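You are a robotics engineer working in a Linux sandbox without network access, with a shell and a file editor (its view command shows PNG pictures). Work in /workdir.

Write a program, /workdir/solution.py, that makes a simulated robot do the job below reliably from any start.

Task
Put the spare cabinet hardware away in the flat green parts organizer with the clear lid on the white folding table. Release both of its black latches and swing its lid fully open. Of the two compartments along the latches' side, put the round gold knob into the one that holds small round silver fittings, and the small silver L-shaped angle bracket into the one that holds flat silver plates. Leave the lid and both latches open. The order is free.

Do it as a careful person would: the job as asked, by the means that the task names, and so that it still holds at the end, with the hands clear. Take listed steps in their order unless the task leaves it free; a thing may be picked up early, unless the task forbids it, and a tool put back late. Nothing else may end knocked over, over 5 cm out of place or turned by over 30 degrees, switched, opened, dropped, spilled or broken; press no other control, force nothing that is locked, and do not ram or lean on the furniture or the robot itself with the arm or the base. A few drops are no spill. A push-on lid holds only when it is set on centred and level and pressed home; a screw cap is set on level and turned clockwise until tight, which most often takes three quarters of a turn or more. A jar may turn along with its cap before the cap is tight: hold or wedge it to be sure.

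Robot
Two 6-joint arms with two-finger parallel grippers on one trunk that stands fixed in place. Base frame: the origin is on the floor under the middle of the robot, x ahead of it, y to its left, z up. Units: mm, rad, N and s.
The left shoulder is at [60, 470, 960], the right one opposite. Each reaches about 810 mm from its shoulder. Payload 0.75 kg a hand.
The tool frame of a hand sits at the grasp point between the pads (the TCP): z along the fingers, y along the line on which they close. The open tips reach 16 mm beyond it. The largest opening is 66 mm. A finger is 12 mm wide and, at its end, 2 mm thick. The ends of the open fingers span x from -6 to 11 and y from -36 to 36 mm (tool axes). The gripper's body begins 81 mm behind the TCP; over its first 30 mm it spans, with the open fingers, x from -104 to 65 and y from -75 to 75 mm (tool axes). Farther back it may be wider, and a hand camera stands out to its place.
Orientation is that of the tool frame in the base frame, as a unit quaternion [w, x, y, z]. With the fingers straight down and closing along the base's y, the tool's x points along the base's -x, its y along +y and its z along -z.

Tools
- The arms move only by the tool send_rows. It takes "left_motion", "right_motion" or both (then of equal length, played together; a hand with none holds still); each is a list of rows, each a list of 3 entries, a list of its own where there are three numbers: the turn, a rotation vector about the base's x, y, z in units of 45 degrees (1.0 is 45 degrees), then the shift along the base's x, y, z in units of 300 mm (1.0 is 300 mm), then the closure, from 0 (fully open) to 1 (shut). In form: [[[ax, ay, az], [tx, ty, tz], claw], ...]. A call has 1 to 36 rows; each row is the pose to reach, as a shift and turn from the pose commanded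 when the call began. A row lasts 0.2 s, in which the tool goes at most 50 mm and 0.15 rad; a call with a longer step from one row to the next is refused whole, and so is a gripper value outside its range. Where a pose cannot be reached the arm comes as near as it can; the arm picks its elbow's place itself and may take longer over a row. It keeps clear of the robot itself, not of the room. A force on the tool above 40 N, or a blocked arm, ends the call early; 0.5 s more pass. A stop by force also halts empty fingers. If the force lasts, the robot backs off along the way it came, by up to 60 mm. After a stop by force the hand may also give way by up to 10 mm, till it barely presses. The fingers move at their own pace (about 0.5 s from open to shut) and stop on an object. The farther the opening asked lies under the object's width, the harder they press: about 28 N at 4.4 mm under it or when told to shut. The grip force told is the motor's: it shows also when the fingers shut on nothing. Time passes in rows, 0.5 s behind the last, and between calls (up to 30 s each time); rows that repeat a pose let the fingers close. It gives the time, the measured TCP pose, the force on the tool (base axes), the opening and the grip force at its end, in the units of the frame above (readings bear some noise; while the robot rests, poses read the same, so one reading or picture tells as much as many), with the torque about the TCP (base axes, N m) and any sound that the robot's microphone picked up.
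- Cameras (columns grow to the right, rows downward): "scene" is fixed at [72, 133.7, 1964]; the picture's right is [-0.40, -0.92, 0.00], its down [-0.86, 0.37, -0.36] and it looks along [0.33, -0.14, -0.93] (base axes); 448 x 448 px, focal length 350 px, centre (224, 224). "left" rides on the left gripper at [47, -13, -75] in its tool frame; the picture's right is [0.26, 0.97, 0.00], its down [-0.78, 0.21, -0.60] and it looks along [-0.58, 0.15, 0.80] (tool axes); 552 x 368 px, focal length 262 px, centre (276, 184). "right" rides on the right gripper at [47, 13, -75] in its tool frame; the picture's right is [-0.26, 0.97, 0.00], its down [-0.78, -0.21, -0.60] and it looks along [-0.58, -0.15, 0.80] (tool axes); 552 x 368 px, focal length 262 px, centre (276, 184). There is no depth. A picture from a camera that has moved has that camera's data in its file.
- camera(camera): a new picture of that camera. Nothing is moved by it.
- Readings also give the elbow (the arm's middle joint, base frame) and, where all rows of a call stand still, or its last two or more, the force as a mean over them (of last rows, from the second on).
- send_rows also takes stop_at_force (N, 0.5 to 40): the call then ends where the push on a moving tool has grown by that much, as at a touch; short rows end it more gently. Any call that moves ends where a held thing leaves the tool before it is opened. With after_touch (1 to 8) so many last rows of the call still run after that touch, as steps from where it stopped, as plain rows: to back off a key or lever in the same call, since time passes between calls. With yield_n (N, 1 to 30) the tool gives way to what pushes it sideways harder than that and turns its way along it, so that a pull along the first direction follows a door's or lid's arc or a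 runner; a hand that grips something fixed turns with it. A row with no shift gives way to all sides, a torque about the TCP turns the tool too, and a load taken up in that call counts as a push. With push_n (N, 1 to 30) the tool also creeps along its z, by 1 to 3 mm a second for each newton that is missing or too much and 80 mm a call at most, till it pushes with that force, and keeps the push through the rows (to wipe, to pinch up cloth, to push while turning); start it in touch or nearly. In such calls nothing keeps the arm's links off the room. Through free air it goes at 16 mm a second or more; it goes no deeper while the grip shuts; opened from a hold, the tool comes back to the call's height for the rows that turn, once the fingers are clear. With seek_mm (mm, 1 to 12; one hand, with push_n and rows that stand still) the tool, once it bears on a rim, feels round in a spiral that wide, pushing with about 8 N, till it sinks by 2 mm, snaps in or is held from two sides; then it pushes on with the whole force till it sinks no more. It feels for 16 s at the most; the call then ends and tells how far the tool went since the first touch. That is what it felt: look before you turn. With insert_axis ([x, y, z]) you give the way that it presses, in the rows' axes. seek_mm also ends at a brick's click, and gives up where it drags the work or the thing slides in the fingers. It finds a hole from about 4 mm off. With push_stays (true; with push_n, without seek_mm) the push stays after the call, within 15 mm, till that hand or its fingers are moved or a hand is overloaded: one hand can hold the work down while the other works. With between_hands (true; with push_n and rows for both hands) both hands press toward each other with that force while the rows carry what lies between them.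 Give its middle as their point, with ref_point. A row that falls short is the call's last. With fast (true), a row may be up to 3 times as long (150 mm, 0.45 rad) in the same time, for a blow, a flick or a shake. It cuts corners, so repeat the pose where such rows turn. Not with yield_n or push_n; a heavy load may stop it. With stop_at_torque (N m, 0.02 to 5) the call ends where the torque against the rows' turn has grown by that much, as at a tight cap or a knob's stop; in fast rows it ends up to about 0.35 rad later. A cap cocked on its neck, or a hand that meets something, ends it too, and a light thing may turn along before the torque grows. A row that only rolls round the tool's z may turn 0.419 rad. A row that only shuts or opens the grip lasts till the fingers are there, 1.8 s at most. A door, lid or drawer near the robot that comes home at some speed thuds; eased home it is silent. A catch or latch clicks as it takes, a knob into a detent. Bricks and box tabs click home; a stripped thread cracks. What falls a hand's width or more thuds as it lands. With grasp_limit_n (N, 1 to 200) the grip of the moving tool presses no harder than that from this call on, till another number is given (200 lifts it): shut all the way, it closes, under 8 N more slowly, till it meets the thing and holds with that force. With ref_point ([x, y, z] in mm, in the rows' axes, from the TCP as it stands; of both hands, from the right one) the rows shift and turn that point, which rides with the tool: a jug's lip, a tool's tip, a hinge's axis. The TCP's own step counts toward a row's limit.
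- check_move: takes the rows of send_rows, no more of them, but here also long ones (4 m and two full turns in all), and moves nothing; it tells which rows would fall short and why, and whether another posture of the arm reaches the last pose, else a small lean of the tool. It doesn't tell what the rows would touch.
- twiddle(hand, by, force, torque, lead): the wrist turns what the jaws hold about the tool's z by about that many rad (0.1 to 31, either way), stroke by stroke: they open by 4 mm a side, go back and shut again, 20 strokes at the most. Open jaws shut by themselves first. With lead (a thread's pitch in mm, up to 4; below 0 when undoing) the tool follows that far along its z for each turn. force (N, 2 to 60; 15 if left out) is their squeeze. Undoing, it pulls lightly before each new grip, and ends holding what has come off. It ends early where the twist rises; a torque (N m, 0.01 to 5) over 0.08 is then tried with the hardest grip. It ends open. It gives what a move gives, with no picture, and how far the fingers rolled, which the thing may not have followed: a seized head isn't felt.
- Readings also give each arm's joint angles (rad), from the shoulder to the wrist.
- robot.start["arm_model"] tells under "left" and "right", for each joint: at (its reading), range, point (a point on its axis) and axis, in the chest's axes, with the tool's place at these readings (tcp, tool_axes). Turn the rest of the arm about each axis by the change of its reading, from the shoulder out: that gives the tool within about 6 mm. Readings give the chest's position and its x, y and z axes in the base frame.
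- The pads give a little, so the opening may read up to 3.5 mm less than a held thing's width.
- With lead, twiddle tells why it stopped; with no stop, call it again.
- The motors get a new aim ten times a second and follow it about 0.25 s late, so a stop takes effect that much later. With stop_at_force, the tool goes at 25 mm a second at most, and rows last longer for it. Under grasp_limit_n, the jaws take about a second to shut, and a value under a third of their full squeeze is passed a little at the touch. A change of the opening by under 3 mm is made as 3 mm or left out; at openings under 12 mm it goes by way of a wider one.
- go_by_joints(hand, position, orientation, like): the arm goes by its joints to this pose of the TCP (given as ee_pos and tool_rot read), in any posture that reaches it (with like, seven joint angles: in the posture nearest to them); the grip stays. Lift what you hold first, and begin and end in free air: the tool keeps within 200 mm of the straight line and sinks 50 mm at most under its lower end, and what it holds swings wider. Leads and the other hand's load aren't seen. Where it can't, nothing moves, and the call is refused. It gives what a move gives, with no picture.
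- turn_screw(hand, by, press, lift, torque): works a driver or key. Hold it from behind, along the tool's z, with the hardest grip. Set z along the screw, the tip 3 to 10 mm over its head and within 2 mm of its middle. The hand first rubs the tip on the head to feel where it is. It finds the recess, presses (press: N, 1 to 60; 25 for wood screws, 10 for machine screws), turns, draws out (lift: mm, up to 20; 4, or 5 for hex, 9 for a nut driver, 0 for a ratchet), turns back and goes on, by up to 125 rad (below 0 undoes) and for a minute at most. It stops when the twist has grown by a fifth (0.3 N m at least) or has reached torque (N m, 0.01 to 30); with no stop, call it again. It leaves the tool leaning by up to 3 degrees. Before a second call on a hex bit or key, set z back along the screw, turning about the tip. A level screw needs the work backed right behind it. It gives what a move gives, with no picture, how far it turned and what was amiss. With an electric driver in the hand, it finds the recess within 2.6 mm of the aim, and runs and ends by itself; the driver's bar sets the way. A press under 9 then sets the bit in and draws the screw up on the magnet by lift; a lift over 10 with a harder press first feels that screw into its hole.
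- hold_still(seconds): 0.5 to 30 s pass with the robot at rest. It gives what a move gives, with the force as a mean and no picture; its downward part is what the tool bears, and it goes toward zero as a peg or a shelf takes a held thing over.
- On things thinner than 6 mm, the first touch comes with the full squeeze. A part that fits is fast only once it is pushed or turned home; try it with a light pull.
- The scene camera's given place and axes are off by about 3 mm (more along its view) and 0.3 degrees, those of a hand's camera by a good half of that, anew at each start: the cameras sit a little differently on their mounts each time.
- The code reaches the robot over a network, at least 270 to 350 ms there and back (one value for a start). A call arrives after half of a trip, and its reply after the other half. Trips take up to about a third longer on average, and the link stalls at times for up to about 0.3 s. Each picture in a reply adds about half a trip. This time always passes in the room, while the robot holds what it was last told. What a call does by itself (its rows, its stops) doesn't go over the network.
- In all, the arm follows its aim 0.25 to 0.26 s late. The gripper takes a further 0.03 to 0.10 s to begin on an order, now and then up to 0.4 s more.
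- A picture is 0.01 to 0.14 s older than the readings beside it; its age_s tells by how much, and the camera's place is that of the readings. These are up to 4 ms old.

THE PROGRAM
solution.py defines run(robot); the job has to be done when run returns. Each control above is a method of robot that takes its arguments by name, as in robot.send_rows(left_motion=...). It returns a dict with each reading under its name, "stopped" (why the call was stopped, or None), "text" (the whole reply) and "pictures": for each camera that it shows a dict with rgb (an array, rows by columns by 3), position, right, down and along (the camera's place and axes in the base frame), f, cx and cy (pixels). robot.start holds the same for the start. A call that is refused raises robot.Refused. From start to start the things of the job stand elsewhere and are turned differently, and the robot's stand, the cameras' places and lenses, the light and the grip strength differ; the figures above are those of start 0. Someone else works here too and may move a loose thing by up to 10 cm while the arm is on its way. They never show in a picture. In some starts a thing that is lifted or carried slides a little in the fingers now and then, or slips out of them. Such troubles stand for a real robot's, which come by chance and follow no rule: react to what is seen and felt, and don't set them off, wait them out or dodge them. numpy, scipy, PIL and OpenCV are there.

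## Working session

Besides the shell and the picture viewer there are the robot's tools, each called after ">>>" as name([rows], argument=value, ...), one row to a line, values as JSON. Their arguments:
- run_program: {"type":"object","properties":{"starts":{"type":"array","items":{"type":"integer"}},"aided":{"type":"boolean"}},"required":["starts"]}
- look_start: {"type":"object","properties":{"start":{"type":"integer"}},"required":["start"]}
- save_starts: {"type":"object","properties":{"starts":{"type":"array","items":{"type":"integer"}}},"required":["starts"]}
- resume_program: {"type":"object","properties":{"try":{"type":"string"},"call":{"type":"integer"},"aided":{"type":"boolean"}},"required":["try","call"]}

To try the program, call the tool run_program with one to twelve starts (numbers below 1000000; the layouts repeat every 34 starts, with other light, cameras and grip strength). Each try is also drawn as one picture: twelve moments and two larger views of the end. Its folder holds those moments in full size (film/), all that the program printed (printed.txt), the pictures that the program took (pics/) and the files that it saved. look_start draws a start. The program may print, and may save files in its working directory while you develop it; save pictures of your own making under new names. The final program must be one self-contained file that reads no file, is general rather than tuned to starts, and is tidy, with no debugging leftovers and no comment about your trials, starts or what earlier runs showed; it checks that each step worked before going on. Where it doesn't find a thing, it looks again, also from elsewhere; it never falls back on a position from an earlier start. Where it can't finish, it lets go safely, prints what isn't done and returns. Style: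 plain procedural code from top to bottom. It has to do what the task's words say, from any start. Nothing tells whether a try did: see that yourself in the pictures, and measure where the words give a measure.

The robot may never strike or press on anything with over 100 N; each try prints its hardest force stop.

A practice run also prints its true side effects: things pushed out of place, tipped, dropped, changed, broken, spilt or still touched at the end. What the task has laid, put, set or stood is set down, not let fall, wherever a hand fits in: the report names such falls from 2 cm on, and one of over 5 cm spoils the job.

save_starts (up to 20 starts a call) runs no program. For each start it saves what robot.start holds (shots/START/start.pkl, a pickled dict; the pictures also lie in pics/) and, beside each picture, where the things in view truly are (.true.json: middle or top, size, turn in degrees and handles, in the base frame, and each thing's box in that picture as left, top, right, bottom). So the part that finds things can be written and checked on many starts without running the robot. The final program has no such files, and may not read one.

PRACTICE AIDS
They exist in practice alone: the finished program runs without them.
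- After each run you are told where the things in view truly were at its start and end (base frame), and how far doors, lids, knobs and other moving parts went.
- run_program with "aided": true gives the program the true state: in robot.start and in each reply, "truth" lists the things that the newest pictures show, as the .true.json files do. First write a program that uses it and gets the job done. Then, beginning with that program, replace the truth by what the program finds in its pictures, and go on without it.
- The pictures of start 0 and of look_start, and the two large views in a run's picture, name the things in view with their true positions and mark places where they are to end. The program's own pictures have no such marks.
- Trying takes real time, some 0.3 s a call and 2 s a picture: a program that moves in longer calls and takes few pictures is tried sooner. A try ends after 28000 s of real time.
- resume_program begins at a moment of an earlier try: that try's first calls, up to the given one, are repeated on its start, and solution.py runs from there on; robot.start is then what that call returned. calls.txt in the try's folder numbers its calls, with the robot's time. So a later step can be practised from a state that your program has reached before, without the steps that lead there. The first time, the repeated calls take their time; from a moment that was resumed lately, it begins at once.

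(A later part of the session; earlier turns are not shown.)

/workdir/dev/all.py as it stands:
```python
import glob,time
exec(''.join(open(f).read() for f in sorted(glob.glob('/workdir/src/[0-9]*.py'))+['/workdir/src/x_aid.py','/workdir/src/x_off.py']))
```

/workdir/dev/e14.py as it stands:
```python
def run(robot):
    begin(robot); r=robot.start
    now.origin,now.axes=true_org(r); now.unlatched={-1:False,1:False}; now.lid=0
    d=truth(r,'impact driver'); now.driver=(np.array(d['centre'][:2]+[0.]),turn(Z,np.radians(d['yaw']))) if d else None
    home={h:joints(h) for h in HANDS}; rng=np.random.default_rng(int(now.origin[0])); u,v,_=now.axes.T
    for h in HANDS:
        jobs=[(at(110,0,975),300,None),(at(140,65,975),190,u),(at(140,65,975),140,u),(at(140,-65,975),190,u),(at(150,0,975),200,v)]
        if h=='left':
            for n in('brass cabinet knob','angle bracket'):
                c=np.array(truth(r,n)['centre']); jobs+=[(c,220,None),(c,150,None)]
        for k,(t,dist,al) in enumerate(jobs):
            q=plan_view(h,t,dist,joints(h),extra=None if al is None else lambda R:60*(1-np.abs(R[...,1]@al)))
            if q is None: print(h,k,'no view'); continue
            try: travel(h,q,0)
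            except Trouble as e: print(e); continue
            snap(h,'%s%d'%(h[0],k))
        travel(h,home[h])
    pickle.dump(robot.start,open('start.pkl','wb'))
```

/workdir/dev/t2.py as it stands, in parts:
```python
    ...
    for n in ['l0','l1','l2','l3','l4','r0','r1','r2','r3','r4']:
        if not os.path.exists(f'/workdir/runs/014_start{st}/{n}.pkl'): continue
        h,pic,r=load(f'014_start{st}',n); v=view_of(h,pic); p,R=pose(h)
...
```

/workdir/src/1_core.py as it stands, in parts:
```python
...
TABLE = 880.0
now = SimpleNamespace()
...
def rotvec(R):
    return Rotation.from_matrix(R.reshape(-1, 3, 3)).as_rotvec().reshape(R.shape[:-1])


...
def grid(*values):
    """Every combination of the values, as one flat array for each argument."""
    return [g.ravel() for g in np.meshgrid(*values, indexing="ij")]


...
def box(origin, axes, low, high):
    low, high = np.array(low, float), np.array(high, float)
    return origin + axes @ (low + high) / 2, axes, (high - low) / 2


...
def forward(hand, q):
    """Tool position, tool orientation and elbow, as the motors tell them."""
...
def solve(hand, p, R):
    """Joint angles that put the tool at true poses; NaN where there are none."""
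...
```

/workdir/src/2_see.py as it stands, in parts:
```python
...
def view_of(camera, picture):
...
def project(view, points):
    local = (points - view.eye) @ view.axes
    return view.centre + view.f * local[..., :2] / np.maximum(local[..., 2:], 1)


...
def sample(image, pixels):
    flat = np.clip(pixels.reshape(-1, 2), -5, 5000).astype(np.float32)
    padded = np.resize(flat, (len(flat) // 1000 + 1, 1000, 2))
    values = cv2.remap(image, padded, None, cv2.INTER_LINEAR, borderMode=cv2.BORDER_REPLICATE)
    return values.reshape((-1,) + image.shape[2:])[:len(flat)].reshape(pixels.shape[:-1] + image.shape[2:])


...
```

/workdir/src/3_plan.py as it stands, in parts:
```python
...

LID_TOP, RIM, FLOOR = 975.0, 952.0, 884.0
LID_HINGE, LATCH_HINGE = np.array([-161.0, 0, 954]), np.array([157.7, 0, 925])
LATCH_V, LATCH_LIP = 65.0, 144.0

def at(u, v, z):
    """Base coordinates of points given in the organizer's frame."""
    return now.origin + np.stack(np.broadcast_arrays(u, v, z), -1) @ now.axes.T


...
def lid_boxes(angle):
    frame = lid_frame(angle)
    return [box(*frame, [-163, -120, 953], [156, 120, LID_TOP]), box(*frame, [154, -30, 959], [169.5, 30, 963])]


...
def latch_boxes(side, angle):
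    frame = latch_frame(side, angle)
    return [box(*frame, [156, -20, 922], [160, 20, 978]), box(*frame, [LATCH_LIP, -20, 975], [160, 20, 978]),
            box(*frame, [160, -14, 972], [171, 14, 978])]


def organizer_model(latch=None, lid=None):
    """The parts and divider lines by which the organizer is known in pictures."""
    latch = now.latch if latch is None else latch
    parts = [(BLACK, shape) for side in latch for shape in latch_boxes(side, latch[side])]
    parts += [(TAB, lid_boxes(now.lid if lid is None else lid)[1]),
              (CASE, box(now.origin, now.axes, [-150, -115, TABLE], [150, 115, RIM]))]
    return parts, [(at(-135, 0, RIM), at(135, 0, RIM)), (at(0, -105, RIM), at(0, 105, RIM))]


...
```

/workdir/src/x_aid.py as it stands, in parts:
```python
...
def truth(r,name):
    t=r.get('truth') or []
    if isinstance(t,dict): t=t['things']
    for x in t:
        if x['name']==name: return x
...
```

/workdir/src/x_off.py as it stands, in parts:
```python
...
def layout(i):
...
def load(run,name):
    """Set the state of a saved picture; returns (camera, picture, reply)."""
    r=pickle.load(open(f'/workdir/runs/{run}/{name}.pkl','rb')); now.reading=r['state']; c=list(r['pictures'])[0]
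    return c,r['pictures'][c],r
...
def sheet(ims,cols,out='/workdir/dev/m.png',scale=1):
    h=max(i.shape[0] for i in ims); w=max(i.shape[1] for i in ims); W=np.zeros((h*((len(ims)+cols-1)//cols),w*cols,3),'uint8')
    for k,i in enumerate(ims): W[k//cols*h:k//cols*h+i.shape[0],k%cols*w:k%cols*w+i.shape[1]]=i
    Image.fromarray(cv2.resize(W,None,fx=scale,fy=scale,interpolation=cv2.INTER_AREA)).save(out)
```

```bash
cd /workdir; python - <<'E'
s=open('src/3_plan.py').read()
s=s.replace("LID_TOP, RIM, FLOOR = 975.0, 952.0, 884.0","LID_TOP, RIM, FLOOR = 975.0, 951.2, 884.0")
s=s.replace("LATCH_V, LATCH_LIP = 65.0, 144.0","LATCH_V, LATCH_LIP = 65.0, 144.5")
s=s.replace("box(*frame, [154, -30, 959], [169.5, 30, 963])","box(*frame, [153, -30, 959.7], [169.6, 30, 962.5])")
s=s.replace("""[box(*frame, [156, -20, 922], [160, 20, 978]), box(*frame, [LATCH_LIP, -20, 975], [160, 20, 978]),
            box(*frame, [160, -14, 972], [171, 14, 978])]""","""[box(*frame, [156, -19.8, 922], [160.3, 19.8, 978]), box(*frame, [LATCH_LIP, -19.8, 975], [160.3, 19.8, 978]),
            box(*frame, [160.3, -13.6, 972.8], [171.3, 13.6, 978])]""")
s=s.replace("[-150, -115, TABLE], [150, 115, RIM]","[-155.4, -116.8, TABLE], [151.5, 116.8, RIM]")
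s=s.replace("[(at(-135, 0, RIM), at(135, 0, RIM)), (at(0, -105, RIM), at(0, 105, RIM))]","[(at(-135, 0, 946), at(135, 0, 946)), (at(-1.7, -105, 946), at(-1.7, 105, 946))]")
open('src/3_plan.py','w').write(s)
E
python dev/t2.py
cat > dev/t3.py <<'E'
exec(open('/workdir/dev/all.py').read())
fits=pickle.load(open('/workdir/dev/fits.pkl','rb'))
layout(1)
import collections
G=collections.defaultdict(list)
for st,n,h,q,m,sc,aim in fits: G[st,h].append((n,q,m,sc,aim))
def jac(h,q):
    p,R,_=forward(h,q); P,Rs,_=forward(h,q+1e-5*np.eye(6))
    return np.concatenate([rotvec(Rs@R.T),P-p],1).T/1e-5
np.set_printoptions(precision=1)
for (st,h),L in G.items():
    print(st,h)
    for n,q,m,sc,aim in L:
        J=jac(h,q); p,R,_=forward(h,q)
        dq=np.linalg.solve(J,-m)
        print('  ',n,'%.2f'%sc,'q',np.round(q,2).tolist(),'dq deg',np.degrees(dq),'rot',np.degrees(-m[:3]),'off',-m[3:],'wrist off',-m[3:]-np.cross(-m[:3],200*R[:,2]))
E
python dev/t3.py
```

```text
BLACK u 144.5 -> 144.6 +-0.3
BLACK u 156.0 -> 155.9 +-0.3
BLACK u 160.3 -> 160.4 +-0.3
BLACK u 171.3 -> 171.4 +-0.3
BLACK v 45.2 -> 45.2 +-0.2
BLACK v 51.4 -> 51.2 +-0.2
BLACK v 78.6 -> 78.5 +-0.3
BLACK v 84.8 -> 84.8 +-0.3
BLACK z 972.8 -> 973.1 +-0.2
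BLACK z 975.0 -> 975.0 +-0.2
BLACK z 978.0 -> 978.0 +-0.0
TAB u 153.0 -> 153.0 +-0.3
TAB u 169.6 -> 169.8 +-0.3
TAB v 30.0 -> 30.0 +-0.1
TAB z 959.7 -> 961.2 +-0.1
TAB z 962.5 -> 962.3 +-0.1
CASE u -155.4 -> -156.0 +-1.0
CASE u 151.5 -> 151.9 +-0.3
CASE v 116.8 -> 117.1 +-0.4
CASE z 951.2 -> 950.9 +-0.2
0.3501133342075911
1 left
   l0 0.87 q [-0.73, 0.21, 0.98, -0.29, 1.53, -1.83] dq deg [-1.4  0.5 -0.2  3.2 -1.4  0.6] rot [ 1.5 -2.9 -0.3] off [ 4.3 -4.8 -3.9] wrist off [-4.1 -9.1 -2.5]
   l1 0.98 q [-0.78, 0.37, 1.06, -0.32, 1.64, -1.17] dq deg [-1.6  0.3 -0.2  3.3 -1.4  0.6] rot [ 1.4 -3.2 -1.2] off [ 1.8 -4.9 -5.2] wrist off [ -7.8 -10.2  -1.9]
   l2 0.92 q [-0.79, 0.57, 0.87, -0.33, 1.78, -1.2] dq deg [-1.4  0.3 -0.1  2.9 -1.4  0.6] rot [ 1.  -2.9 -1.1] off [ 1.3 -5.1 -5.9] wrist off [-7.5 -9.5 -2.5]
   l3 0.90 q [-0.64, 0.59, 0.7, -0.26, 1.64, -1.04] dq deg [-1.1  0.7 -0.8  2.6 -1.   0.7] rot [ 1.3 -2.6 -0.8] off [ 3.8 -4.7 -3.4] wrist off [-3.8 -9.  -2. ]
   l4 0.86 q [-0.71, 0.37, 1.02, -0.25, 1.54, -2.13] dq deg [-1.7  0.5 -0.4  3.8 -1.   0.3] rot [ 2.2 -3.2 -1.1] off [ 2.3 -4.5 -4.2] wrist off [ -7.2 -11.8  -1.7]
1 right
   r0 0.88 q [0.68, 0.3, 0.96, 0.52, 1.41, 1.77] dq deg [-0.3  0.   0.8  0.5 -0.3  1.7] rot [ 0.   1.9 -1.6] off [ 0.9 -0.8 -4.1] wrist off [ 2.4 -0.9 -4.1]
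   r1 0.88 q [0.87, 0.62, 0.69, 0.44, 1.56, 1.28] dq deg [ 0.1  0.1  0.6 -0.6 -0.4  1.9] rot [-0.9  0.7 -1.9] off [ 1.2 -0.4 -4.4] wrist off [ 0.2  1.2 -3.3]
   r2 0.88 q [1.0, 0.66, 0.74, 0.18, 1.47, 1.36] dq deg [-0.3  1.  -1.4 -0.1  1.3  2. ] rot [-0.8  1.1 -2. ] off [ 3.2 -1.6 -3.3] wrist off [ 4.4  1.  -2.4]
   r3 0.87 q [0.86, 0.76, 0.47, 0.16, 1.42, 1.22] dq deg [-0.1 -0.5  1.3 -0.4 -0.7  2.1] rot [ 0.1  0.8 -2.1] off [ 1.6 -1.9 -2. ] wrist off [ 0.5 -0.7 -1.6]
   r4 0.88 q [0.96, 0.57, 0.78, 0.11, 1.31, 2.36] dq deg [ 0.  -0.4  1.4 -0.6 -0.7  2.4] rot [-0.1  0.8 -2.3] off [ 0.7 -1.9 -4.7] wrist off [-0.3 -0.1 -4. ]
3 left
   l0 0.91 q [-0.97, 0.61, 0.62, -0.0, 1.04, -2.38] dq deg [ -0.7  -5.7  11.9   0.4 -10.9  -3.6] rot [-5.2 -0.7  1.8] off [-5.8 -4.1  4.4] wrist off [-11.3   5.1  -8.2]
   l1 0.91 q [-0.93, 0.78, 0.52, 0.04, 1.18, -2.68] dq deg [-1.3 -5.5 10.9  1.6 -9.1 -4.7] rot [-3.9 -1.3  2.5] off [-7.  -7.2  4.8] wrist off [-14.6  -0.2  -3.4]
   l2 0.95 q [-0.93, 0.86, 0.51, 0.04, 1.1, 2.9] dq deg [ -1.5  -7.4  15.6   2.  -12.4  -5.1] rot [-4.2 -1.7  2.4] off [-9.7 -8.1  1.7] wrist off [-18.3  -0.   -7.7]
   l3 0.75 q [-0.82, 0.99, 0.57, -0.6, 0.49, -2.55] dq deg [-1.3 -4.8 10.3 -3.5 -9.2  1.5] rot [-3.3 -0.1  3.2] off [-6.7 -2.2  4.2] wrist off [-16.2  -2.5  -5.5]
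   l4 0.88 q [-0.88, 0.91, 0.36, -0.09, 1.02, -2.26] dq deg [ -0.9 -15.1  30.8   0.4 -19.5  -2.3] rot [-3.9 -0.8  2.4] off [-7.5 -2.2  3.6] wrist off [-14.5   3.3  -6.2]
3 right
   r0 0.97 q [0.35, 0.2, 1.0, 0.38, 1.58, 1.47] dq deg [-0.9 -0.3 -0.1  2.6  0.2 -0.6] rot [2.1 0.4 0.6] off [-1.8  0.1  5.7] wrist off [ 0.3 -6.8  2.5]
   r1 0.96 q [0.46, 0.5, 0.89, 0.45, 1.5, 1.54] dq deg [-0.6 -0.5  0.1  1.7 -0.2 -0.3] rot [ 1.7  0.1 -0.1] off [-0.  -0.1  6.5] wrist off [ 0.  -5.4  3.6]
   r2 0.97 q [0.54, 0.63, 0.77, 0.29, 1.56, 1.61] dq deg [-0.9  0.1 -0.9  2.   0.7 -0.4] rot [1.7 0.8 0. ] off [ 1.  -1.3  5.5] wrist off [ 3.7 -6.8  3.5]
   r3 1.00 q [0.36, 0.61, 0.64, 0.21, 1.62, 1.45] dq deg [-1.2  0.9 -2.4  2.6  1.7 -0.6] rot [2.  0.8 0.5] off [ 1.1 -2.4  5.8] wrist off [ 4.4 -9.5  4.3]
   r4 0.91 q [0.59, 0.55, 0.73, -0.03, 1.54, 2.68] dq deg [-0.8  0.  -1.   2.2  1.  -0.4] rot [1.7 1.1 0.2] off [-1.  -0.6  4.7] wrist off [ 2.7 -6.3  4.9]
7 left
   l0 0.92 q [-0.69, 0.52, 0.78, -0.58, 1.21, -1.71] dq deg [ 0.   1.2 -1.6  0.8  2.1 -2.1] rot [1.5 1.9 0.6] off [ 0.5  1.3 -7. ] wrist off [ 3.6 -2.4 -2.3]
   l1 0.86 q [-0.85, 0.72, 0.9, -0.35, 0.54, -2.04] dq deg [-0.3  0.4 -0.7  2.4  1.6 -3.1] rot [1.2 1.3 0.7] off [-1.6  0.5 -5.4] wrist off [-1.  -2.7 -0.4]
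   l3 0.94 q [-1.02, 0.65, 0.76, -0.09, 1.04, -1.7] dq deg [ 0.2  0.4 -0.9  0.9  2.4 -1.8] rot [1.6 1.2 1.5] off [ 2.1  6.1 -2.8] wrist off [2.2 0.4 1.5]
   l4 0.94 q [-0.89, 0.72, 0.74, -0.31, 0.9, -2.2] dq deg [ 0.2  1.2 -2.6  1.2  3.4 -2.4] rot [1.6 1.8 0.9] off [ 1.7  3.4 -3.5] wrist off [ 3.6 -1.2  2. ]
7 right
   r0 0.86 q [0.51, 0.16, 1.06, 0.32, 1.5, 1.6] dq deg [ 0.2 -3.   4.1  0.8 -5.  -3.7] rot [ 2.2 -4.3  2.2] off [-2.2  2.8  6.4] wrist off [-11.7  -5.2   0.1]
   r1 0.92 q [0.59, 0.44, 0.94, -0.02, 1.42, 1.64] dq deg [-0.  -3.   4.6  1.1 -5.  -3.1] rot [ 1.9 -2.9  3.3] off [-2.   3.1  5.8] wrist off [-9.4 -6.5  1.7]
   r2 0.91 q [0.65, 0.54, 0.91, -0.22, 1.4, 1.7] dq deg [ 0.3 -2.7  4.   0.8 -4.3 -2.8] rot [ 1.3 -1.9  4. ] off [-3.6  5.7  5.4] wrist off [-9.8 -3.6  3.1]
   r3 0.94 q [0.66, 0.33, 1.07, 0.13, 1.65, 1.03] dq deg [ 0.9 -3.2  4.6  0.2 -5.5 -3.4] rot [ 2.8 -3.6  3.6] off [-4.7  6.8  3.1] wrist off [-15.1  -2.9   1.6]
   r4 0.91 q [0.45, 0.44, 0.88, 0.3, 1.65, 1.9] dq deg [-0.2 -3.7  6.   1.1 -5.7 -4.2] rot [ 2.7 -3.6  2.3] off [-1.9  1.8  3.7] wrist off [-11.1  -7.3   0.4]
15 left
   l0 0.84 q [-0.99, 0.36, 0.77, -0.33, 1.61, -1.43] dq deg [-0.7  0.3 -0.2  1.2 -0.5  2.2] rot [ 0.1 -2.1 -1.9] off [-0.4 -3.6 -2.1] wrist off [-3.5 -4.4 -1.4]
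   l1 0.70 q [-1.13, 0.56, 0.82, -0.28, 1.36, -2.18] dq deg [-0.6  0.3 -0.3  1.3 -0.2  1.8] rot [ 0.2 -2.1 -1.9] off [-0.8 -2.3 -2.1] wrist off [-4.3 -3.4 -1.2]
   l2 0.70 q [-1.14, 0.58, 0.94, -0.3, 1.22, -2.14] dq deg [-0.7  0.6 -0.9  1.7  0.4  1.6] rot [ 0.6 -2.3 -2.2] off [-1.4 -2.2 -2.3] wrist off [-5.  -4.7 -0.5]
   l3 0.75 q [-1.03, 0.29, 1.18, -0.16, 1.41, -2.43] dq deg [-0.4 -0.1  0.8  0.8 -0.9  1.6] rot [ 0.3 -1.3 -1.6] off [-0.  -0.4 -3.6] wrist off [-2.5 -1.3 -3.3]
   l4 0.89 q [-1.16, 0.43, 0.92, -0.12, 1.48, -1.52] dq deg [-0.6 -0.1  0.3  1.2 -0.7  2.3] rot [ 0.  -2.  -2.4] off [-0.4 -1.9 -0.9] wrist off [-4.4 -1.9 -0.9]
15 right
   r0 0.82 q [0.81, 0.22, 0.88, 0.35, 1.9, 0.95] dq deg [ 1.9  0.5 -0.6 -4.6  0.1  0. ] rot [-2.8 -3.  -0.2] off [ 2.3  1.4 -5.1] wrist off [-7.7 10.3 -0.5]
   r1 0.72 q [1.01, 0.26, 1.17, 0.09, 1.87, -0.02] dq deg [ 1.6  0.8 -1.1 -4.1  0.5 -0.3] rot [-2.3 -3.3  1.3] off [ 3.8  0.7 -1.5] wrist off [-8.   9.4 -0.4]
   r2 0.80 q [1.06, 0.46, 1.05, 0.01, 1.96, -0.33] dq deg [ 1.7  1.  -1.4 -4.1  0.7 -0.2] rot [-2.2 -3.4  1.6] off [ 2.5  2.1 -0.9] wrist off [-10.3  10.4  -1.1]
   r3 0.96 q [1.07, 0.41, 0.95, 0.09, 1.62, -0.31] dq deg [ 1.   1.  -1.6 -3.1  0.9 -1. ] rot [-1.7 -2.7  1.4] off [ 3.1  1.2 -1. ] wrist off [-5.3  7.   0.2]
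   r4 0.83 q [1.33, 0.44, 0.89, -0.34, 1.9, -1.56] dq deg [ 1.3  0.8 -1.4 -3.7  1.1 -0.6] rot [-1.4 -3.2  0.7] off [0.9 1.3 4.4] wrist off [-10.    5.2   0.4]
22 left
   l0 0.84 q [-0.82, 0.51, 0.81, -0.34, 1.03, -1.82] dq deg [ 0.6 -1.8  2.5 -3.2 -2.2  4.4] rot [-2.1 -1.7 -2.4] off [-2.7  1.3 10.1] wrist off [-0.8  8.3  3.3]
   l1 0.92 q [-0.82, 0.97, 0.41, -0.29, 0.76, -2.11] dq deg [ 0.7 -5.6 10.1 -4.7 -5.8  6. ] rot [-1.5 -1.6 -1.6] off [-0.7  5.3 10.1] wrist off [ 0.6 10.3  3.9]
   l3 0.66 q [-0.97, 0.79, 0.66, -0.23, 0.89, -1.95] dq deg [-0.4 -1.1  1.1 -0.  -1.2  1.8] rot [-0.5 -1.8 -1.4] off [-4.3 -2.   7.5] wrist off [-5.2  0.3  4.8]
   l4 0.77 q [-0.92, 0.75, 0.84, -0.23, 0.56, -2.54] dq deg [ 0.3 -2.9  5.1 -3.  -4.7  3.9] rot [-2.  -2.  -0.7] off [-1.7  4.   9.1] wrist off [-3.6  8.8  1. ]
22 right
   r0 0.74 q [0.41, 0.23, 0.96, 0.35, 1.57, 1.52] dq deg [-0.9 -1.3  1.7  2.2 -1.2 -1.2] rot [ 2.1 -0.3  0.6] off [-2.4 -1.1  4.3] wrist off [-2.4 -7.8  0.7]
   r1 0.85 q [0.65, 0.43, 1.03, -0.28, 1.26, 2.77] dq deg [-0.8 -0.6  0.3  2.1  0.  -1.1] rot [1.3 1.  0.4] off [-1.4 -2.5  2.1] wrist off [ 1.6 -7.   3.6]
   r2 0.88 q [0.7, 0.61, 0.88, -0.43, 1.39, -2.42] dq deg [-0.9 -0.3 -0.2  2.7  0.5 -1.3] rot [1.5 1.9 0.2] off [-1.3 -2.5 -0.4] wrist off [ 4.6 -7.3  3.4]
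   r3 0.73 q [0.81, 0.36, 1.07, -0.33, 1.66, -2.37] dq deg [-0.4  0.2 -0.6  1.9  1.2 -1.1] rot [0.5 2.2 0.5] off [-3.8  0.1 -1.1] wrist off [ 3.  -1.9  1.2]
   r4 0.86 q [0.71, 0.55, 0.72, -0.32, 1.76, -1.46] dq deg [-1.1 -1.9  2.6  3.  -1.6 -0.5] rot [2.4 1.2 0.8] off [-2.2 -2.2  0.8] wrist off [  1.3 -11.1   3.4]
30 left
   l0 0.82 q [-0.55, 0.32, 0.82, -0.36, 1.63, -1.7] dq deg [-0.4  1.5 -2.7  0.6  3.   2.5] rot [ 1.9 -0.4 -3.4] off [-2.6 -0.2 -1. ] wrist off [ 1.8 -4.8  2.1]
   l1 0.92 q [-0.64, 0.45, 0.92, -0.33, 1.73, -1.05] dq deg [-0.6  0.8 -1.4  1.3  2.7  2.7] rot [ 1.8 -0.1 -3.7] off [-4.3  2.9 -0.9] wrist off [-0.9 -5.5  0.9]
   l2 0.98 q [-0.64, 0.46, 1.09, -0.33, 1.56, -1.0] dq deg [-0.4  0.4 -0.7  1.2  2.2  2.8] rot [ 1.5 -0.1 -3.7] off [-4.   3.4 -0.9] wrist off [-0.9 -3.8  0.6]
   l3 0.94 q [-0.57, 0.48, 0.87, -0.14, 1.48, -0.93] dq deg [ 0.3  0.  -0.4 -0.3  1.7  3.8] rot [ 1.2  0.2 -3.5] off [-2.8  4.3  0.4] wrist off [1.3 2.5 1.7]
   l4 0.95 q [-0.56, 0.44, 0.9, -0.28, 1.63, -2.0] dq deg [-0.3  0.9 -1.9  0.4  2.7  3.1] rot [ 1.3  0.1 -3.8] off [-3.4  1.1  0.8] wrist off [ 1.  -3.4  2.2]
30 right
   r0 0.94 q [0.79, 0.45, 0.74, 0.32, 1.33, 1.86] dq deg [ 1.1 -1.3  1.5 -2.4 -2.2 -3.6] rot [-0.6 -5.   2.4] off [-1.9  2.7  4.8] wrist off [-10.1   2.9   3.1]
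   r1 0.90 q [1.0, 0.63, 0.69, 0.09, 1.31, 1.35] dq deg [ 2.1 -0.5 -0.3 -3.7 -1.  -2.6] rot [-0.9 -5.2  3.3] off [-6.9  6.8  8.3] wrist off [-17.2   7.3   6.3]
   r2 0.92 q [0.99, 0.68, 0.78, 0.11, 1.21, 2.73] dq deg [ 1.  -1.6  2.9 -0.5 -4.3 -3.3] rot [ 1.7 -3.4  3.5] off [-5.3  8.5  4.4] wrist off [-10.6   1.3  -0.2]
   r3 0.90 q [0.82, 0.69, 0.84, 0.3, 0.82, 2.81] dq deg [-0.5 -0.3  0.8  4.8 -1.3 -9.3] rot [ 0.8 -3.3  5.6] off [-3.   4.6  4.8] wrist off [ 2.5 -3.7 -0.9]
   r4 0.94 q [0.96, 0.65, 0.72, 0.04, 1.1, 2.71] dq deg [ 1.7 -2.1  3.2 -2.8 -3.8 -3.1] rot [-0.3 -5.4  3.4] off [-8.1  6.9  8.8] wrist off [-16.6   3.7   3.1]
```

```bash
cd /workdir; cat > dev/t4.py <<'E'
exec(open('/workdir/dev/all.py').read())
fits=pickle.load(open('/workdir/dev/fits.pkl','rb'))
layout(1)
import collections
from scipy.optimize import minimize
G=collections.defaultdict(list)
def jac(h,q):
    p,R,_=forward(h,q); P,Rs,_=forward(h,q+1e-5*np.eye(6))
    return np.concatenate([rotvec(Rs@R.T),P-p],1).T/1e-5
def feats(h,q):
    J=jac(h,q); p,R,_=forward(h,q); O=np.zeros((3,3)); I=np.eye(3); S=np.diag([57.3]*3+[1]*3)
    Jr=J.copy(); Jr[3:]=0
    F={'arm':J[:,:3]*.01,'wrist':J[:,3:]*.01,'armrot':Jr[:,:3]*.01,'wristrot':Jr[:,3:]*.01,'wrot':np.vstack([I,O])*.01,'trot':np.vstack([R,O])*.01,'woff':np.vstack([O,I]),'toff':np.vstack([O,R])}
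    return {k:S@v for k,v in F.items()}
for st,n,h,q,m,sc,aim in fits: G[st,h].append((feats(h,q),-m*([57.3]*3+[1]*3)))
def cov(L,keys,x):
    K=np.diag(np.tile([np.exp(2*x[-2])]*3+[np.exp(2*x[-1])]*3,len(L)))
    for k,s in zip(keys,x):
        A=np.vstack([f[k] for f,_ in L]); K=K+np.exp(2*s)*A@A.T
    return K
def nll(x,keys):
    t=0
    for L in G.values():
        K=cov(L,keys,x); y=np.concatenate([y for _,y in L]); t+=.5*y@np.linalg.solve(K,y)+.5*np.linalg.slogdet(K)[1]
    return t
for keys in (['wrot','woff'],['trot','woff'],['wristrot','woff'],['arm','wrist'],['arm','wrist','woff'],['arm','wrist','woff','wrot'],['arm','wrist','toff','trot'],['arm','wrist','woff','toff','trot'],['arm','wrist','armrot','wristrot','wrot','trot','woff','toff']):
    r=minimize(nll,np.r_[np.ones(len(keys)),-1,0],args=(keys,)); E=[]
    for L in G.values():
        K=cov(L,keys,r.x); y=np.concatenate([y for _,y in L])
        E+=list((y[6:]-K[6:,:6]@np.linalg.solve(K[:6,:6],y[:6])).reshape(-1,6))
    print(keys,'nll %.1f'%r.fun,np.exp(r.x).round(2).tolist(),'pred from first rms',np.sqrt(np.mean(np.square(E),0)).round(2).tolist())
E
python dev/t4.py
```

```text
['wrot', 'woff'] nll 298.7 [3.63, 3.68, 0.59, 1.63] pred from first rms [0.74, 0.88, 1.02, 2.12, 2.55, 2.36]
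['trot', 'woff'] nll 372.8 [3.33, 3.68, 1.02, 1.63] pred from first rms [1.76, 1.38, 0.93, 2.12, 2.55, 2.36]
['wristrot', 'woff'] nll 288.8 [3.78, 3.68, 0.55, 1.63] pred from first rms [0.71, 0.63, 0.61, 2.12, 2.55, 2.36]
['arm', 'wrist'] nll 325.2 [2.4, 3.92, 0.61, 1.53] pred from first rms [0.73, 0.68, 0.56, 2.52, 2.06, 2.07]
['arm', 'wrist', 'woff'] nll 260.9 [0.92, 3.69, 3.96, 0.51, 1.21] pred from first rms [0.65, 0.61, 0.56, 2.26, 1.98, 1.5]
['arm', 'wrist', 'woff', 'wrot'] nll 258.6 [0.77, 3.01, 3.36, 1.55, 0.49, 1.24] pred from first rms [0.67, 0.66, 0.68, 2.16, 2.05, 1.77]
['arm', 'wrist', 'toff', 'trot'] nll 291.8 [1.23, 3.3, 1.68, 1.13, 0.53, 1.37] pred from first rms [0.82, 0.67, 0.58, 2.18, 2.2, 2.0]
['arm', 'wrist', 'woff', 'toff', 'trot'] nll 252.6 [0.89, 3.63, 4.08, 0.58, 0.85, 0.46, 1.16] pred from first rms [0.7, 0.63, 0.56, 2.2, 1.99, 1.53]
['arm', 'wrist', 'armrot', 'wristrot', 'wrot', 'trot', 'woff', 'toff'] nll 251.1 [0.74, 2.86, 0.0, 1.16, 1.3, 0.82, 3.31, 0.0, 0.44, 1.23] pred from first rms [0.69, 0.67, 0.63, 2.12, 2.08, 1.86]
```

```bash
cd /workdir; cat > dev/v1.py <<'E'
exec(open('/workdir/dev/all.py').read())
ims=[]
for st in (1,3,7,15,22,30):
    layout(st)
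    for n in ['l7','l8']:
        h,pic,r=load(f'014_start{st}',n); ims.append(pic['rgb'])
sheet(ims,3)
ims=[]
for i in range(34):
    r=layout(i); pic=now.robot.start['pictures']['scene']; v=view_of('scene',pic)
    c=(np.array(truth(r,'angle bracket')['centre'])+truth(r,'brass cabinet knob')['centre'])/2
    x,y=np.meshgrid(np.arange(110,-110,-1.),np.arange(110,-110,-1.),indexing='ij')
    im=sample(pic['rgb'],project(v,np.stack([c[0]+x,c[1]+y,0*x+895],-1))).copy(); cv2.putText(im,str(i),(3,15),0,.5,(255,0,0),1); ims.append(im)
sheet(ims,7,'/workdir/dev/m2.png')
E
python dev/v1.py
```

```text
(no output)
```

View /workdir/dev/m.png

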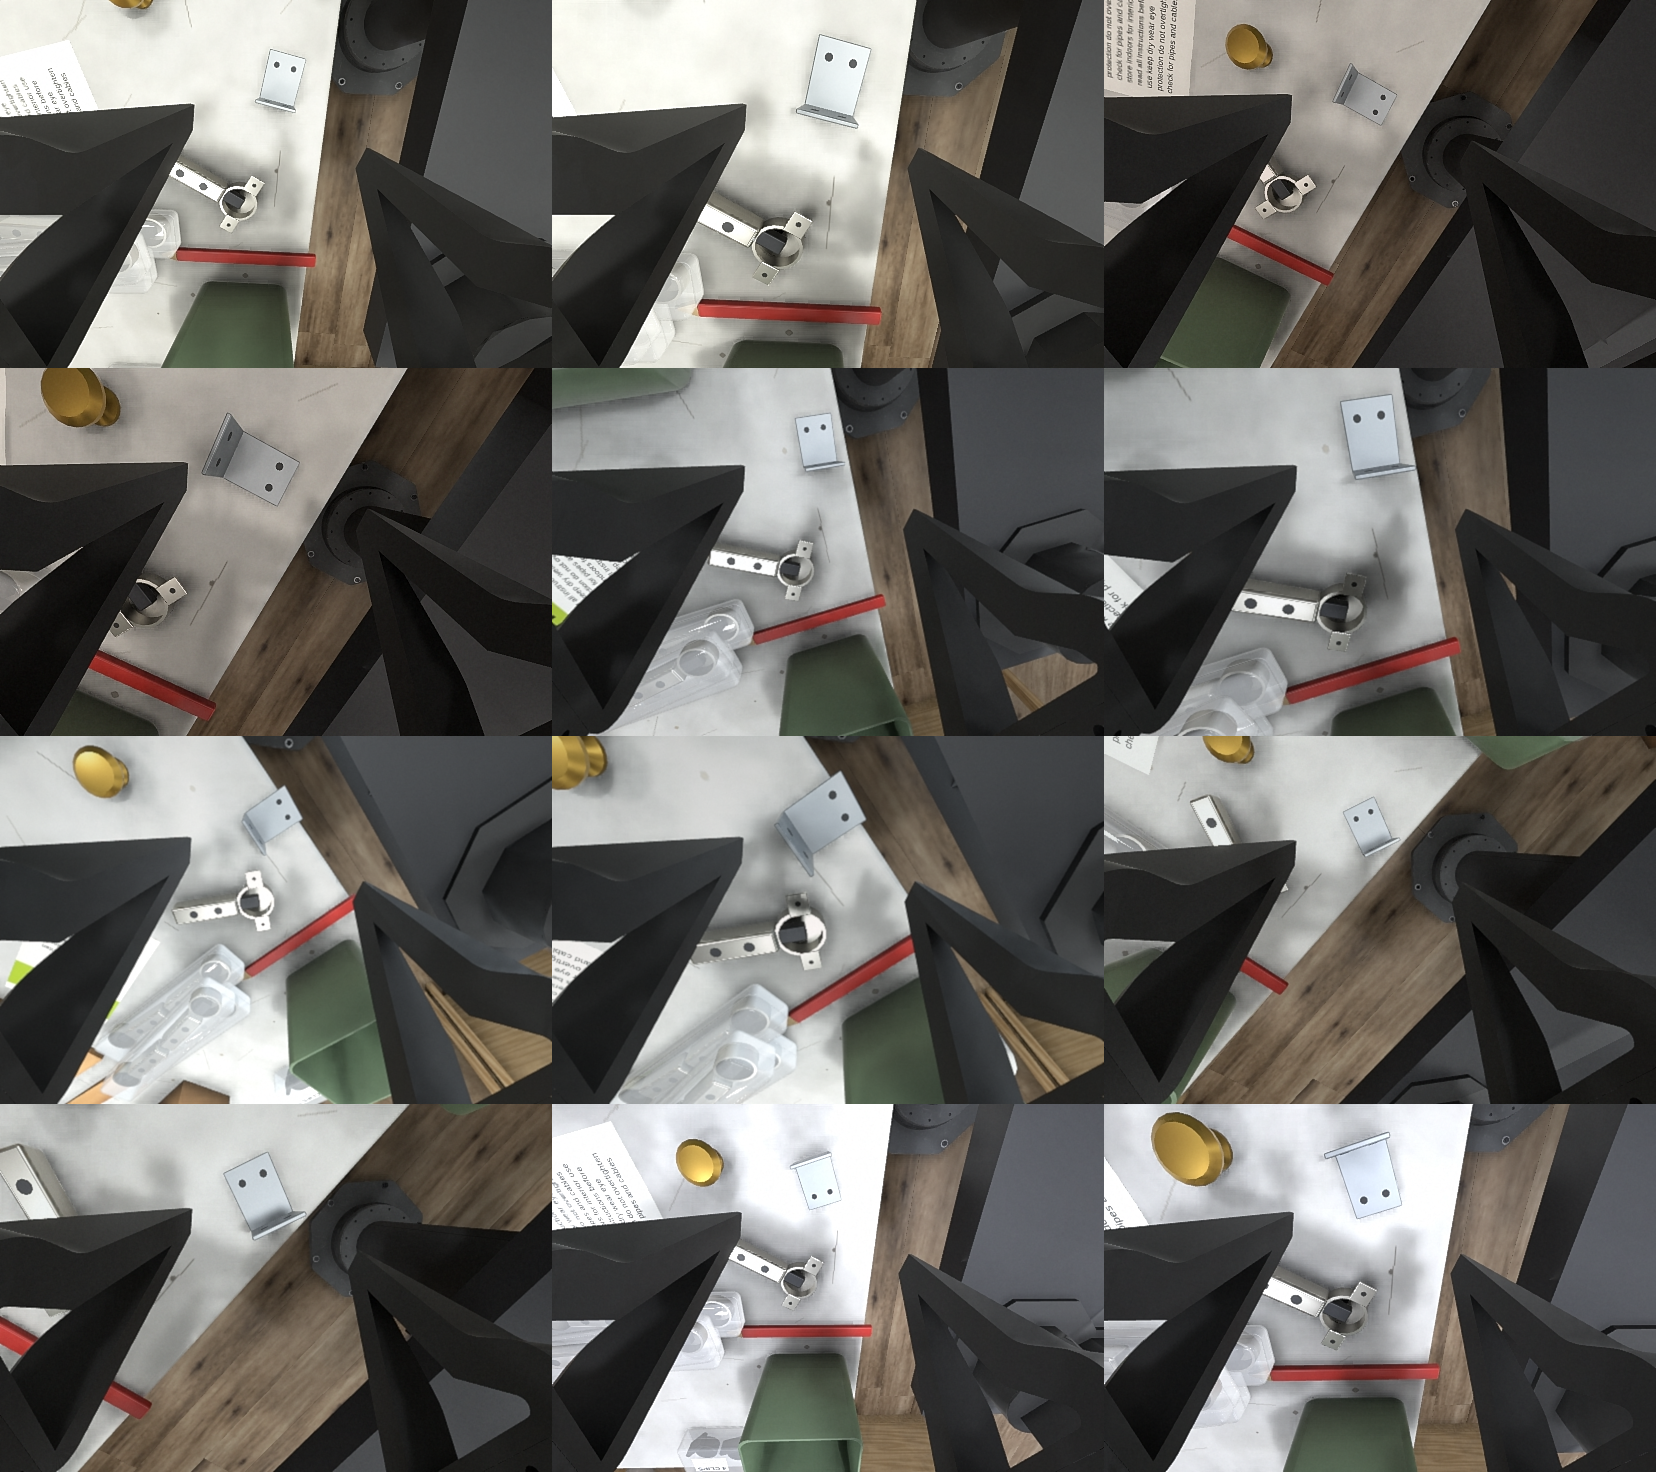

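View /workdir/dev/m2.png

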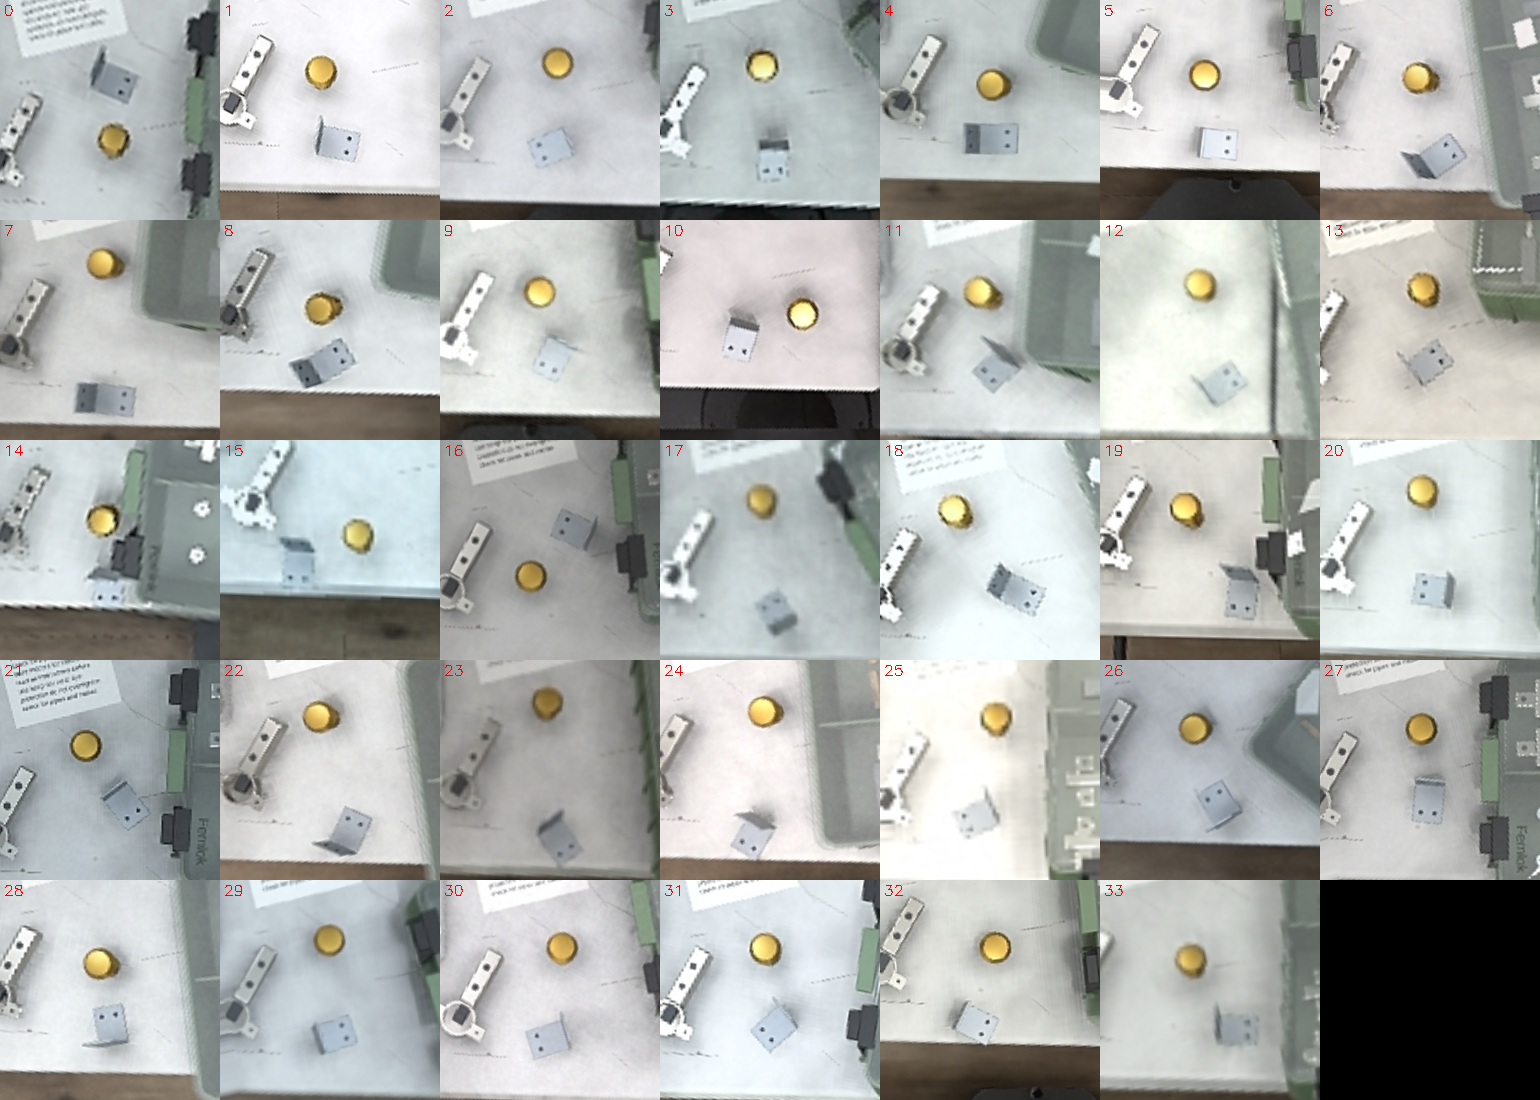

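```bash
cd /workdir; cat > dev/v2.py <<'E'
exec(open('/workdir/dev/all.py').read())
np.set_printoptions(precision=2)
ims=[]
for i in range(34):
    r=layout(i); pic=now.robot.start['pictures']['scene']; v=view_of('scene',pic)
    x,y=np.meshgrid(np.arange(820,150,-4.),np.arange(680,-700,-4.),indexing='ij'); P=np.stack([x,y,0*x+880],-1); px=project(v,P)
    ok=np.all((px>0)&(px<447),-1); L=sample(v.logs,px); mid=ok&(x>330)&(x<650)&(abs(y)<400); l=L[mid]; b=l.mean(-1)
    white=np.median(l[b>np.percentile(b,60)],0)
    def f(pts):
        c=np.median(sample(v.logs,project(v,np.reshape(pts,(-1,3)))),0)-white; return np.array([c.mean(),c[1]-(c[0]+c[2])/2,c[0]-c[2]])
    u,w=grid(np.arange(-140,140,10),np.arange(-100,100,10)); cup=truth(r,'green parts cup')
    out=[i,'w %.2f'%white.mean(),'org',f(at(u,w,950))]
    if now.driver: out+=['drv',f(now.driver[0]+np.array([[a,b,1098] for a in(-20,0,20) for b in (-8,0,8)])@now.driver[1].T)]
    if cup: out+=['cup',f(np.array(cup['centre'])+[[a,b,20] for a in(-30,0,30) for b in (-30,0,30)]),cup['centre'][:2]]
    out+=['knob',f(np.array(truth(r,'brass cabinet knob')['centre'])+[[a,b,13] for a in(-6,0,6) for b in (-6,0,6)]),'br',f(np.array(truth(r,'angle bracket')['centre'])+[[a,b,-17] for a in(-6,0,6) for b in (-6,0,6)])]
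    print(*out)
    im=np.clip((np.exp(L-white)*220-20),0,255).astype('uint8')*ok[...,None]; cv2.putText(im,str(i),(3,15),0,.5,(255,0,0),1); ims.append(im)
sheet(ims,5)
E
python dev/v2.py
```

```text
0 w 5.36 org [-0.47  0.04 -0.02] drv [-0.53 -0.06  0.3 ] cup [-0.96  0.17  0.04] [420.0, 410.0] knob [-0.39  0.19  0.73] br [-0.26 -0.01 -0.08]
1 w 5.59 org [-0.47  0.04 -0.01] drv [-0.48 -0.04  0.3 ] cup [-0.61  0.14  0.06] [370.0, 460.0] knob [-0.36  0.22  0.77] br [-0.16  0.   -0.07]
2 w 5.40 org [-0.46  0.04 -0.02] drv [-0.43 -0.06  0.28] cup [-0.92  0.11  0.01] [320.0, 360.0] knob [-0.22  0.2   0.71] br [ 0.   -0.01 -0.08]
3 w 5.34 org [-0.48  0.04 -0.02] drv [-0.73 -0.06  0.35] cup [-1.27  0.1  -0.09] [370.0, 260.0] knob [0.02 0.18 0.57] br [ 0.06 -0.   -0.07]
4 w 5.36 org [-0.4   0.04 -0.02] drv [-0.23  0.    0.01] cup [-1.35  0.15  0.03] [370.0, 560.0] knob [-0.25  0.19  0.73] br [-0.15 -0.01 -0.09]
5 w 5.49 org [-0.44  0.04 -0.02] drv [-0.53 -0.05  0.32] cup [-0.04 -0.   -0.01] [370.0, 360.0] knob [-0.09  0.21  0.55] br [ 0.07 -0.   -0.06]
6 w 5.49 org [-0.44  0.03 -0.03] cup [-1.02 -0.01 -0.02] [320.0, 610.0] knob [-0.13  0.19  0.53] br [-0.13  0.   -0.09]
7 w 5.33 org [-0.42  0.04 -0.02] drv [-0.47 -0.06  0.28] cup [-1.04  0.17  0.04] [370.0, 460.0] knob [-0.09  0.18  0.67] br [-0.11 -0.   -0.08]
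8 w 5.47 org [-0.45  0.04 -0.02] drv [-0.51 -0.05  0.29] cup [-1.17  0.15 -0.  ] [370.0, 460.0] knob [-0.44  0.22  0.76] br [-0.18 -0.   -0.08]
9 w 5.47 org [-0.46  0.04 -0.02] drv [-0.65 -0.05  0.4 ] cup [-1.17  0.13  0.04] [420.0, 410.0] knob [-0.11  0.22  0.67] br [ 0.02 -0.01 -0.07]
10 w 5.46 org [-0.48  0.04 -0.02] drv [-0.74 -0.06  0.35] cup [-1.06  0.1   0.02] [320.0, 310.0] knob [0.08 0.12 0.18] br [ 0.05 -0.   -0.08]
11 w 5.49 org [-0.45  0.04 -0.02] drv [-0.5  -0.06  0.29] cup [-1.27  0.16  0.  ] [320.0, 510.0] knob [-0.08  0.17  0.54] br [-0.17 -0.01 -0.08]
12 w 5.56 org [-0.42  0.04 -0.03] cup [-0.74 -0.02 -0.04] [320.0, 710.0] knob [-0.22  0.15  0.6 ] br [-0.12 -0.   -0.08]
13 w 5.40 org [-0.47  0.04 -0.02] drv [-0.55 -0.06  0.29] cup [-1.11  0.19  0.04] [370.0, 460.0] knob [-0.29  0.16  0.69] br [-0.12 -0.   -0.08]
14 w 5.46 org [-0.39  0.03 -0.02] drv [-0.6  -0.06  0.35] cup [-1.01  0.16  0.01] [370.0, 410.0] knob [-0.26  0.24  0.66] br [-0.04 -0.   -0.07]
15 w 5.49 org [-0.43  0.04 -0.03] drv [-0.56 -0.04  0.34] cup [-1.03  0.17  0.02] [320.0, 410.0] knob [-0.31  0.19  0.69] br [-0.15 -0.   -0.08]
16 w 5.19 org [-0.49  0.03 -0.02] drv [-0.55 -0.06  0.32] cup [-0.95  0.15  0.01] [420.0, 410.0] knob [-0.24  0.21  0.78] br [-0.14 -0.   -0.07]
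17 w 5.36 org [-0.48  0.04 -0.01] drv [-0.56 -0.06  0.34] cup [-1.02  0.15  0.01] [420.0, 410.0] knob [-0.36  0.15  0.56] br [-0.1  -0.   -0.07]
18 w 5.57 org [-0.42  0.04 -0.01] cup [-1.47 -0.   -0.01] [370.0, 660.0] knob [-0.13  0.17  0.46] br [-0.2  -0.   -0.07]
19 w 5.44 org [-0.51  0.04 -0.02] drv [-0.57 -0.06  0.31] cup [-1.1   0.18  0.04] [370.0, 460.0] knob [-0.1   0.23  0.65] br [-0.15 -0.   -0.09]
20 w 5.50 org [-0.44  0.04 -0.02] drv [-0.7  -0.01 -0.01] cup [-0.96  0.16 -0.  ] [320.0, 310.0] knob [-0.24  0.18  0.66] br [-0.08 -0.   -0.07]
21 w 5.27 org [-0.45  0.03 -0.02] drv [-0.58 -0.05  0.34] cup [-0.08  0.    0.01] [420.0, 410.0] knob [-0.32  0.18  0.74] br [-0.14 -0.01 -0.07]
22 w 5.44 org [-0.36  0.03 -0.02] drv [-0.46 -0.06  0.31] cup [-0.96  0.17  0.01] [470.0, 460.0] knob [-0.21  0.2   0.72] br [-0.16 -0.   -0.08]
23 w 5.20 org [-0.43  0.04 -0.01] drv [-0.73 -0.05  0.37] cup [-0.95  0.18  0.01] [320.0, 310.0] knob [-0.47  0.19  0.75] br [-0.14 -0.01 -0.08]
24 w 5.59 org [-0.38  0.03 -0.02] drv [-0.47 -0.07  0.33] cup [-1.34  0.13  0.  ] [420.0, 510.0] knob [-0.73  0.03  0.39] br [-0.17 -0.01 -0.05]
25 w 5.60 org [-0.41  0.03  0.  ] drv [-0.62 -0.07  0.31] cup [-0.99  0.18  0.04] [320.0, 310.0] knob [-0.42  0.21  0.74] br [-0.1  -0.   -0.06]
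26 w 5.31 org [-0.42  0.04 -0.02] drv [-0.5  -0.06  0.3 ] cup [-1.06  0.15  0.02] [320.0, 510.0] knob [-0.22  0.2   0.76] br [-0.11 -0.   -0.08]
27 w 5.31 org [-0.38  0.04 -0.02] drv [-0.48 -0.06  0.34] cup [-0.06 -0.01 -0.02] [470.0, 460.0] knob [-0.34  0.21  0.77] br [-0.02  0.   -0.07]
28 w 5.47 org [-0.37  0.03 -0.02] drv [-0.48 -0.05  0.3 ] cup [-0.97  0.12  0.03] [470.0, 560.0] knob [-0.19  0.21  0.69] br [-0.09 -0.   -0.08]
29 w 5.40 org [-0.48  0.04 -0.02] drv [-0.55 -0.06  0.3 ] cup [-0.09  0.   -0.  ] [370.0, 460.0] knob [-0.35  0.21  0.78] br [-0.04 -0.   -0.08]
30 w 5.49 org [-0.48  0.04 -0.02] drv [-0.47 -0.05  0.28] cup [-1.    0.06  0.02] [370.0, 460.0] knob [-0.35  0.2   0.72] br [-0.09 -0.   -0.08]
31 w 5.49 org [-0.42  0.04 -0.02] drv [-0.5  -0.06  0.3 ] cup [-0.41 -0.    0.01] [470.0, 460.0] knob [-0.16  0.19  0.7 ] br [-0.04 -0.01 -0.09]
32 w 5.41 org [-0.49  0.03 -0.02] drv [-0.6  -0.06  0.27] cup [-0.02  0.01  0.02] [370.0, 460.0] knob [-0.21  0.18  0.71] br [ 0.05 -0.01 -0.08]
33 w 5.38 org [-0.49  0.04 -0.02] drv [-0.53 -0.06  0.31] cup [-1.    0.16  0.02] [320.0, 360.0] knob [-0.29  0.15  0.65] br [-0.18 -0.01 -0.07]
```

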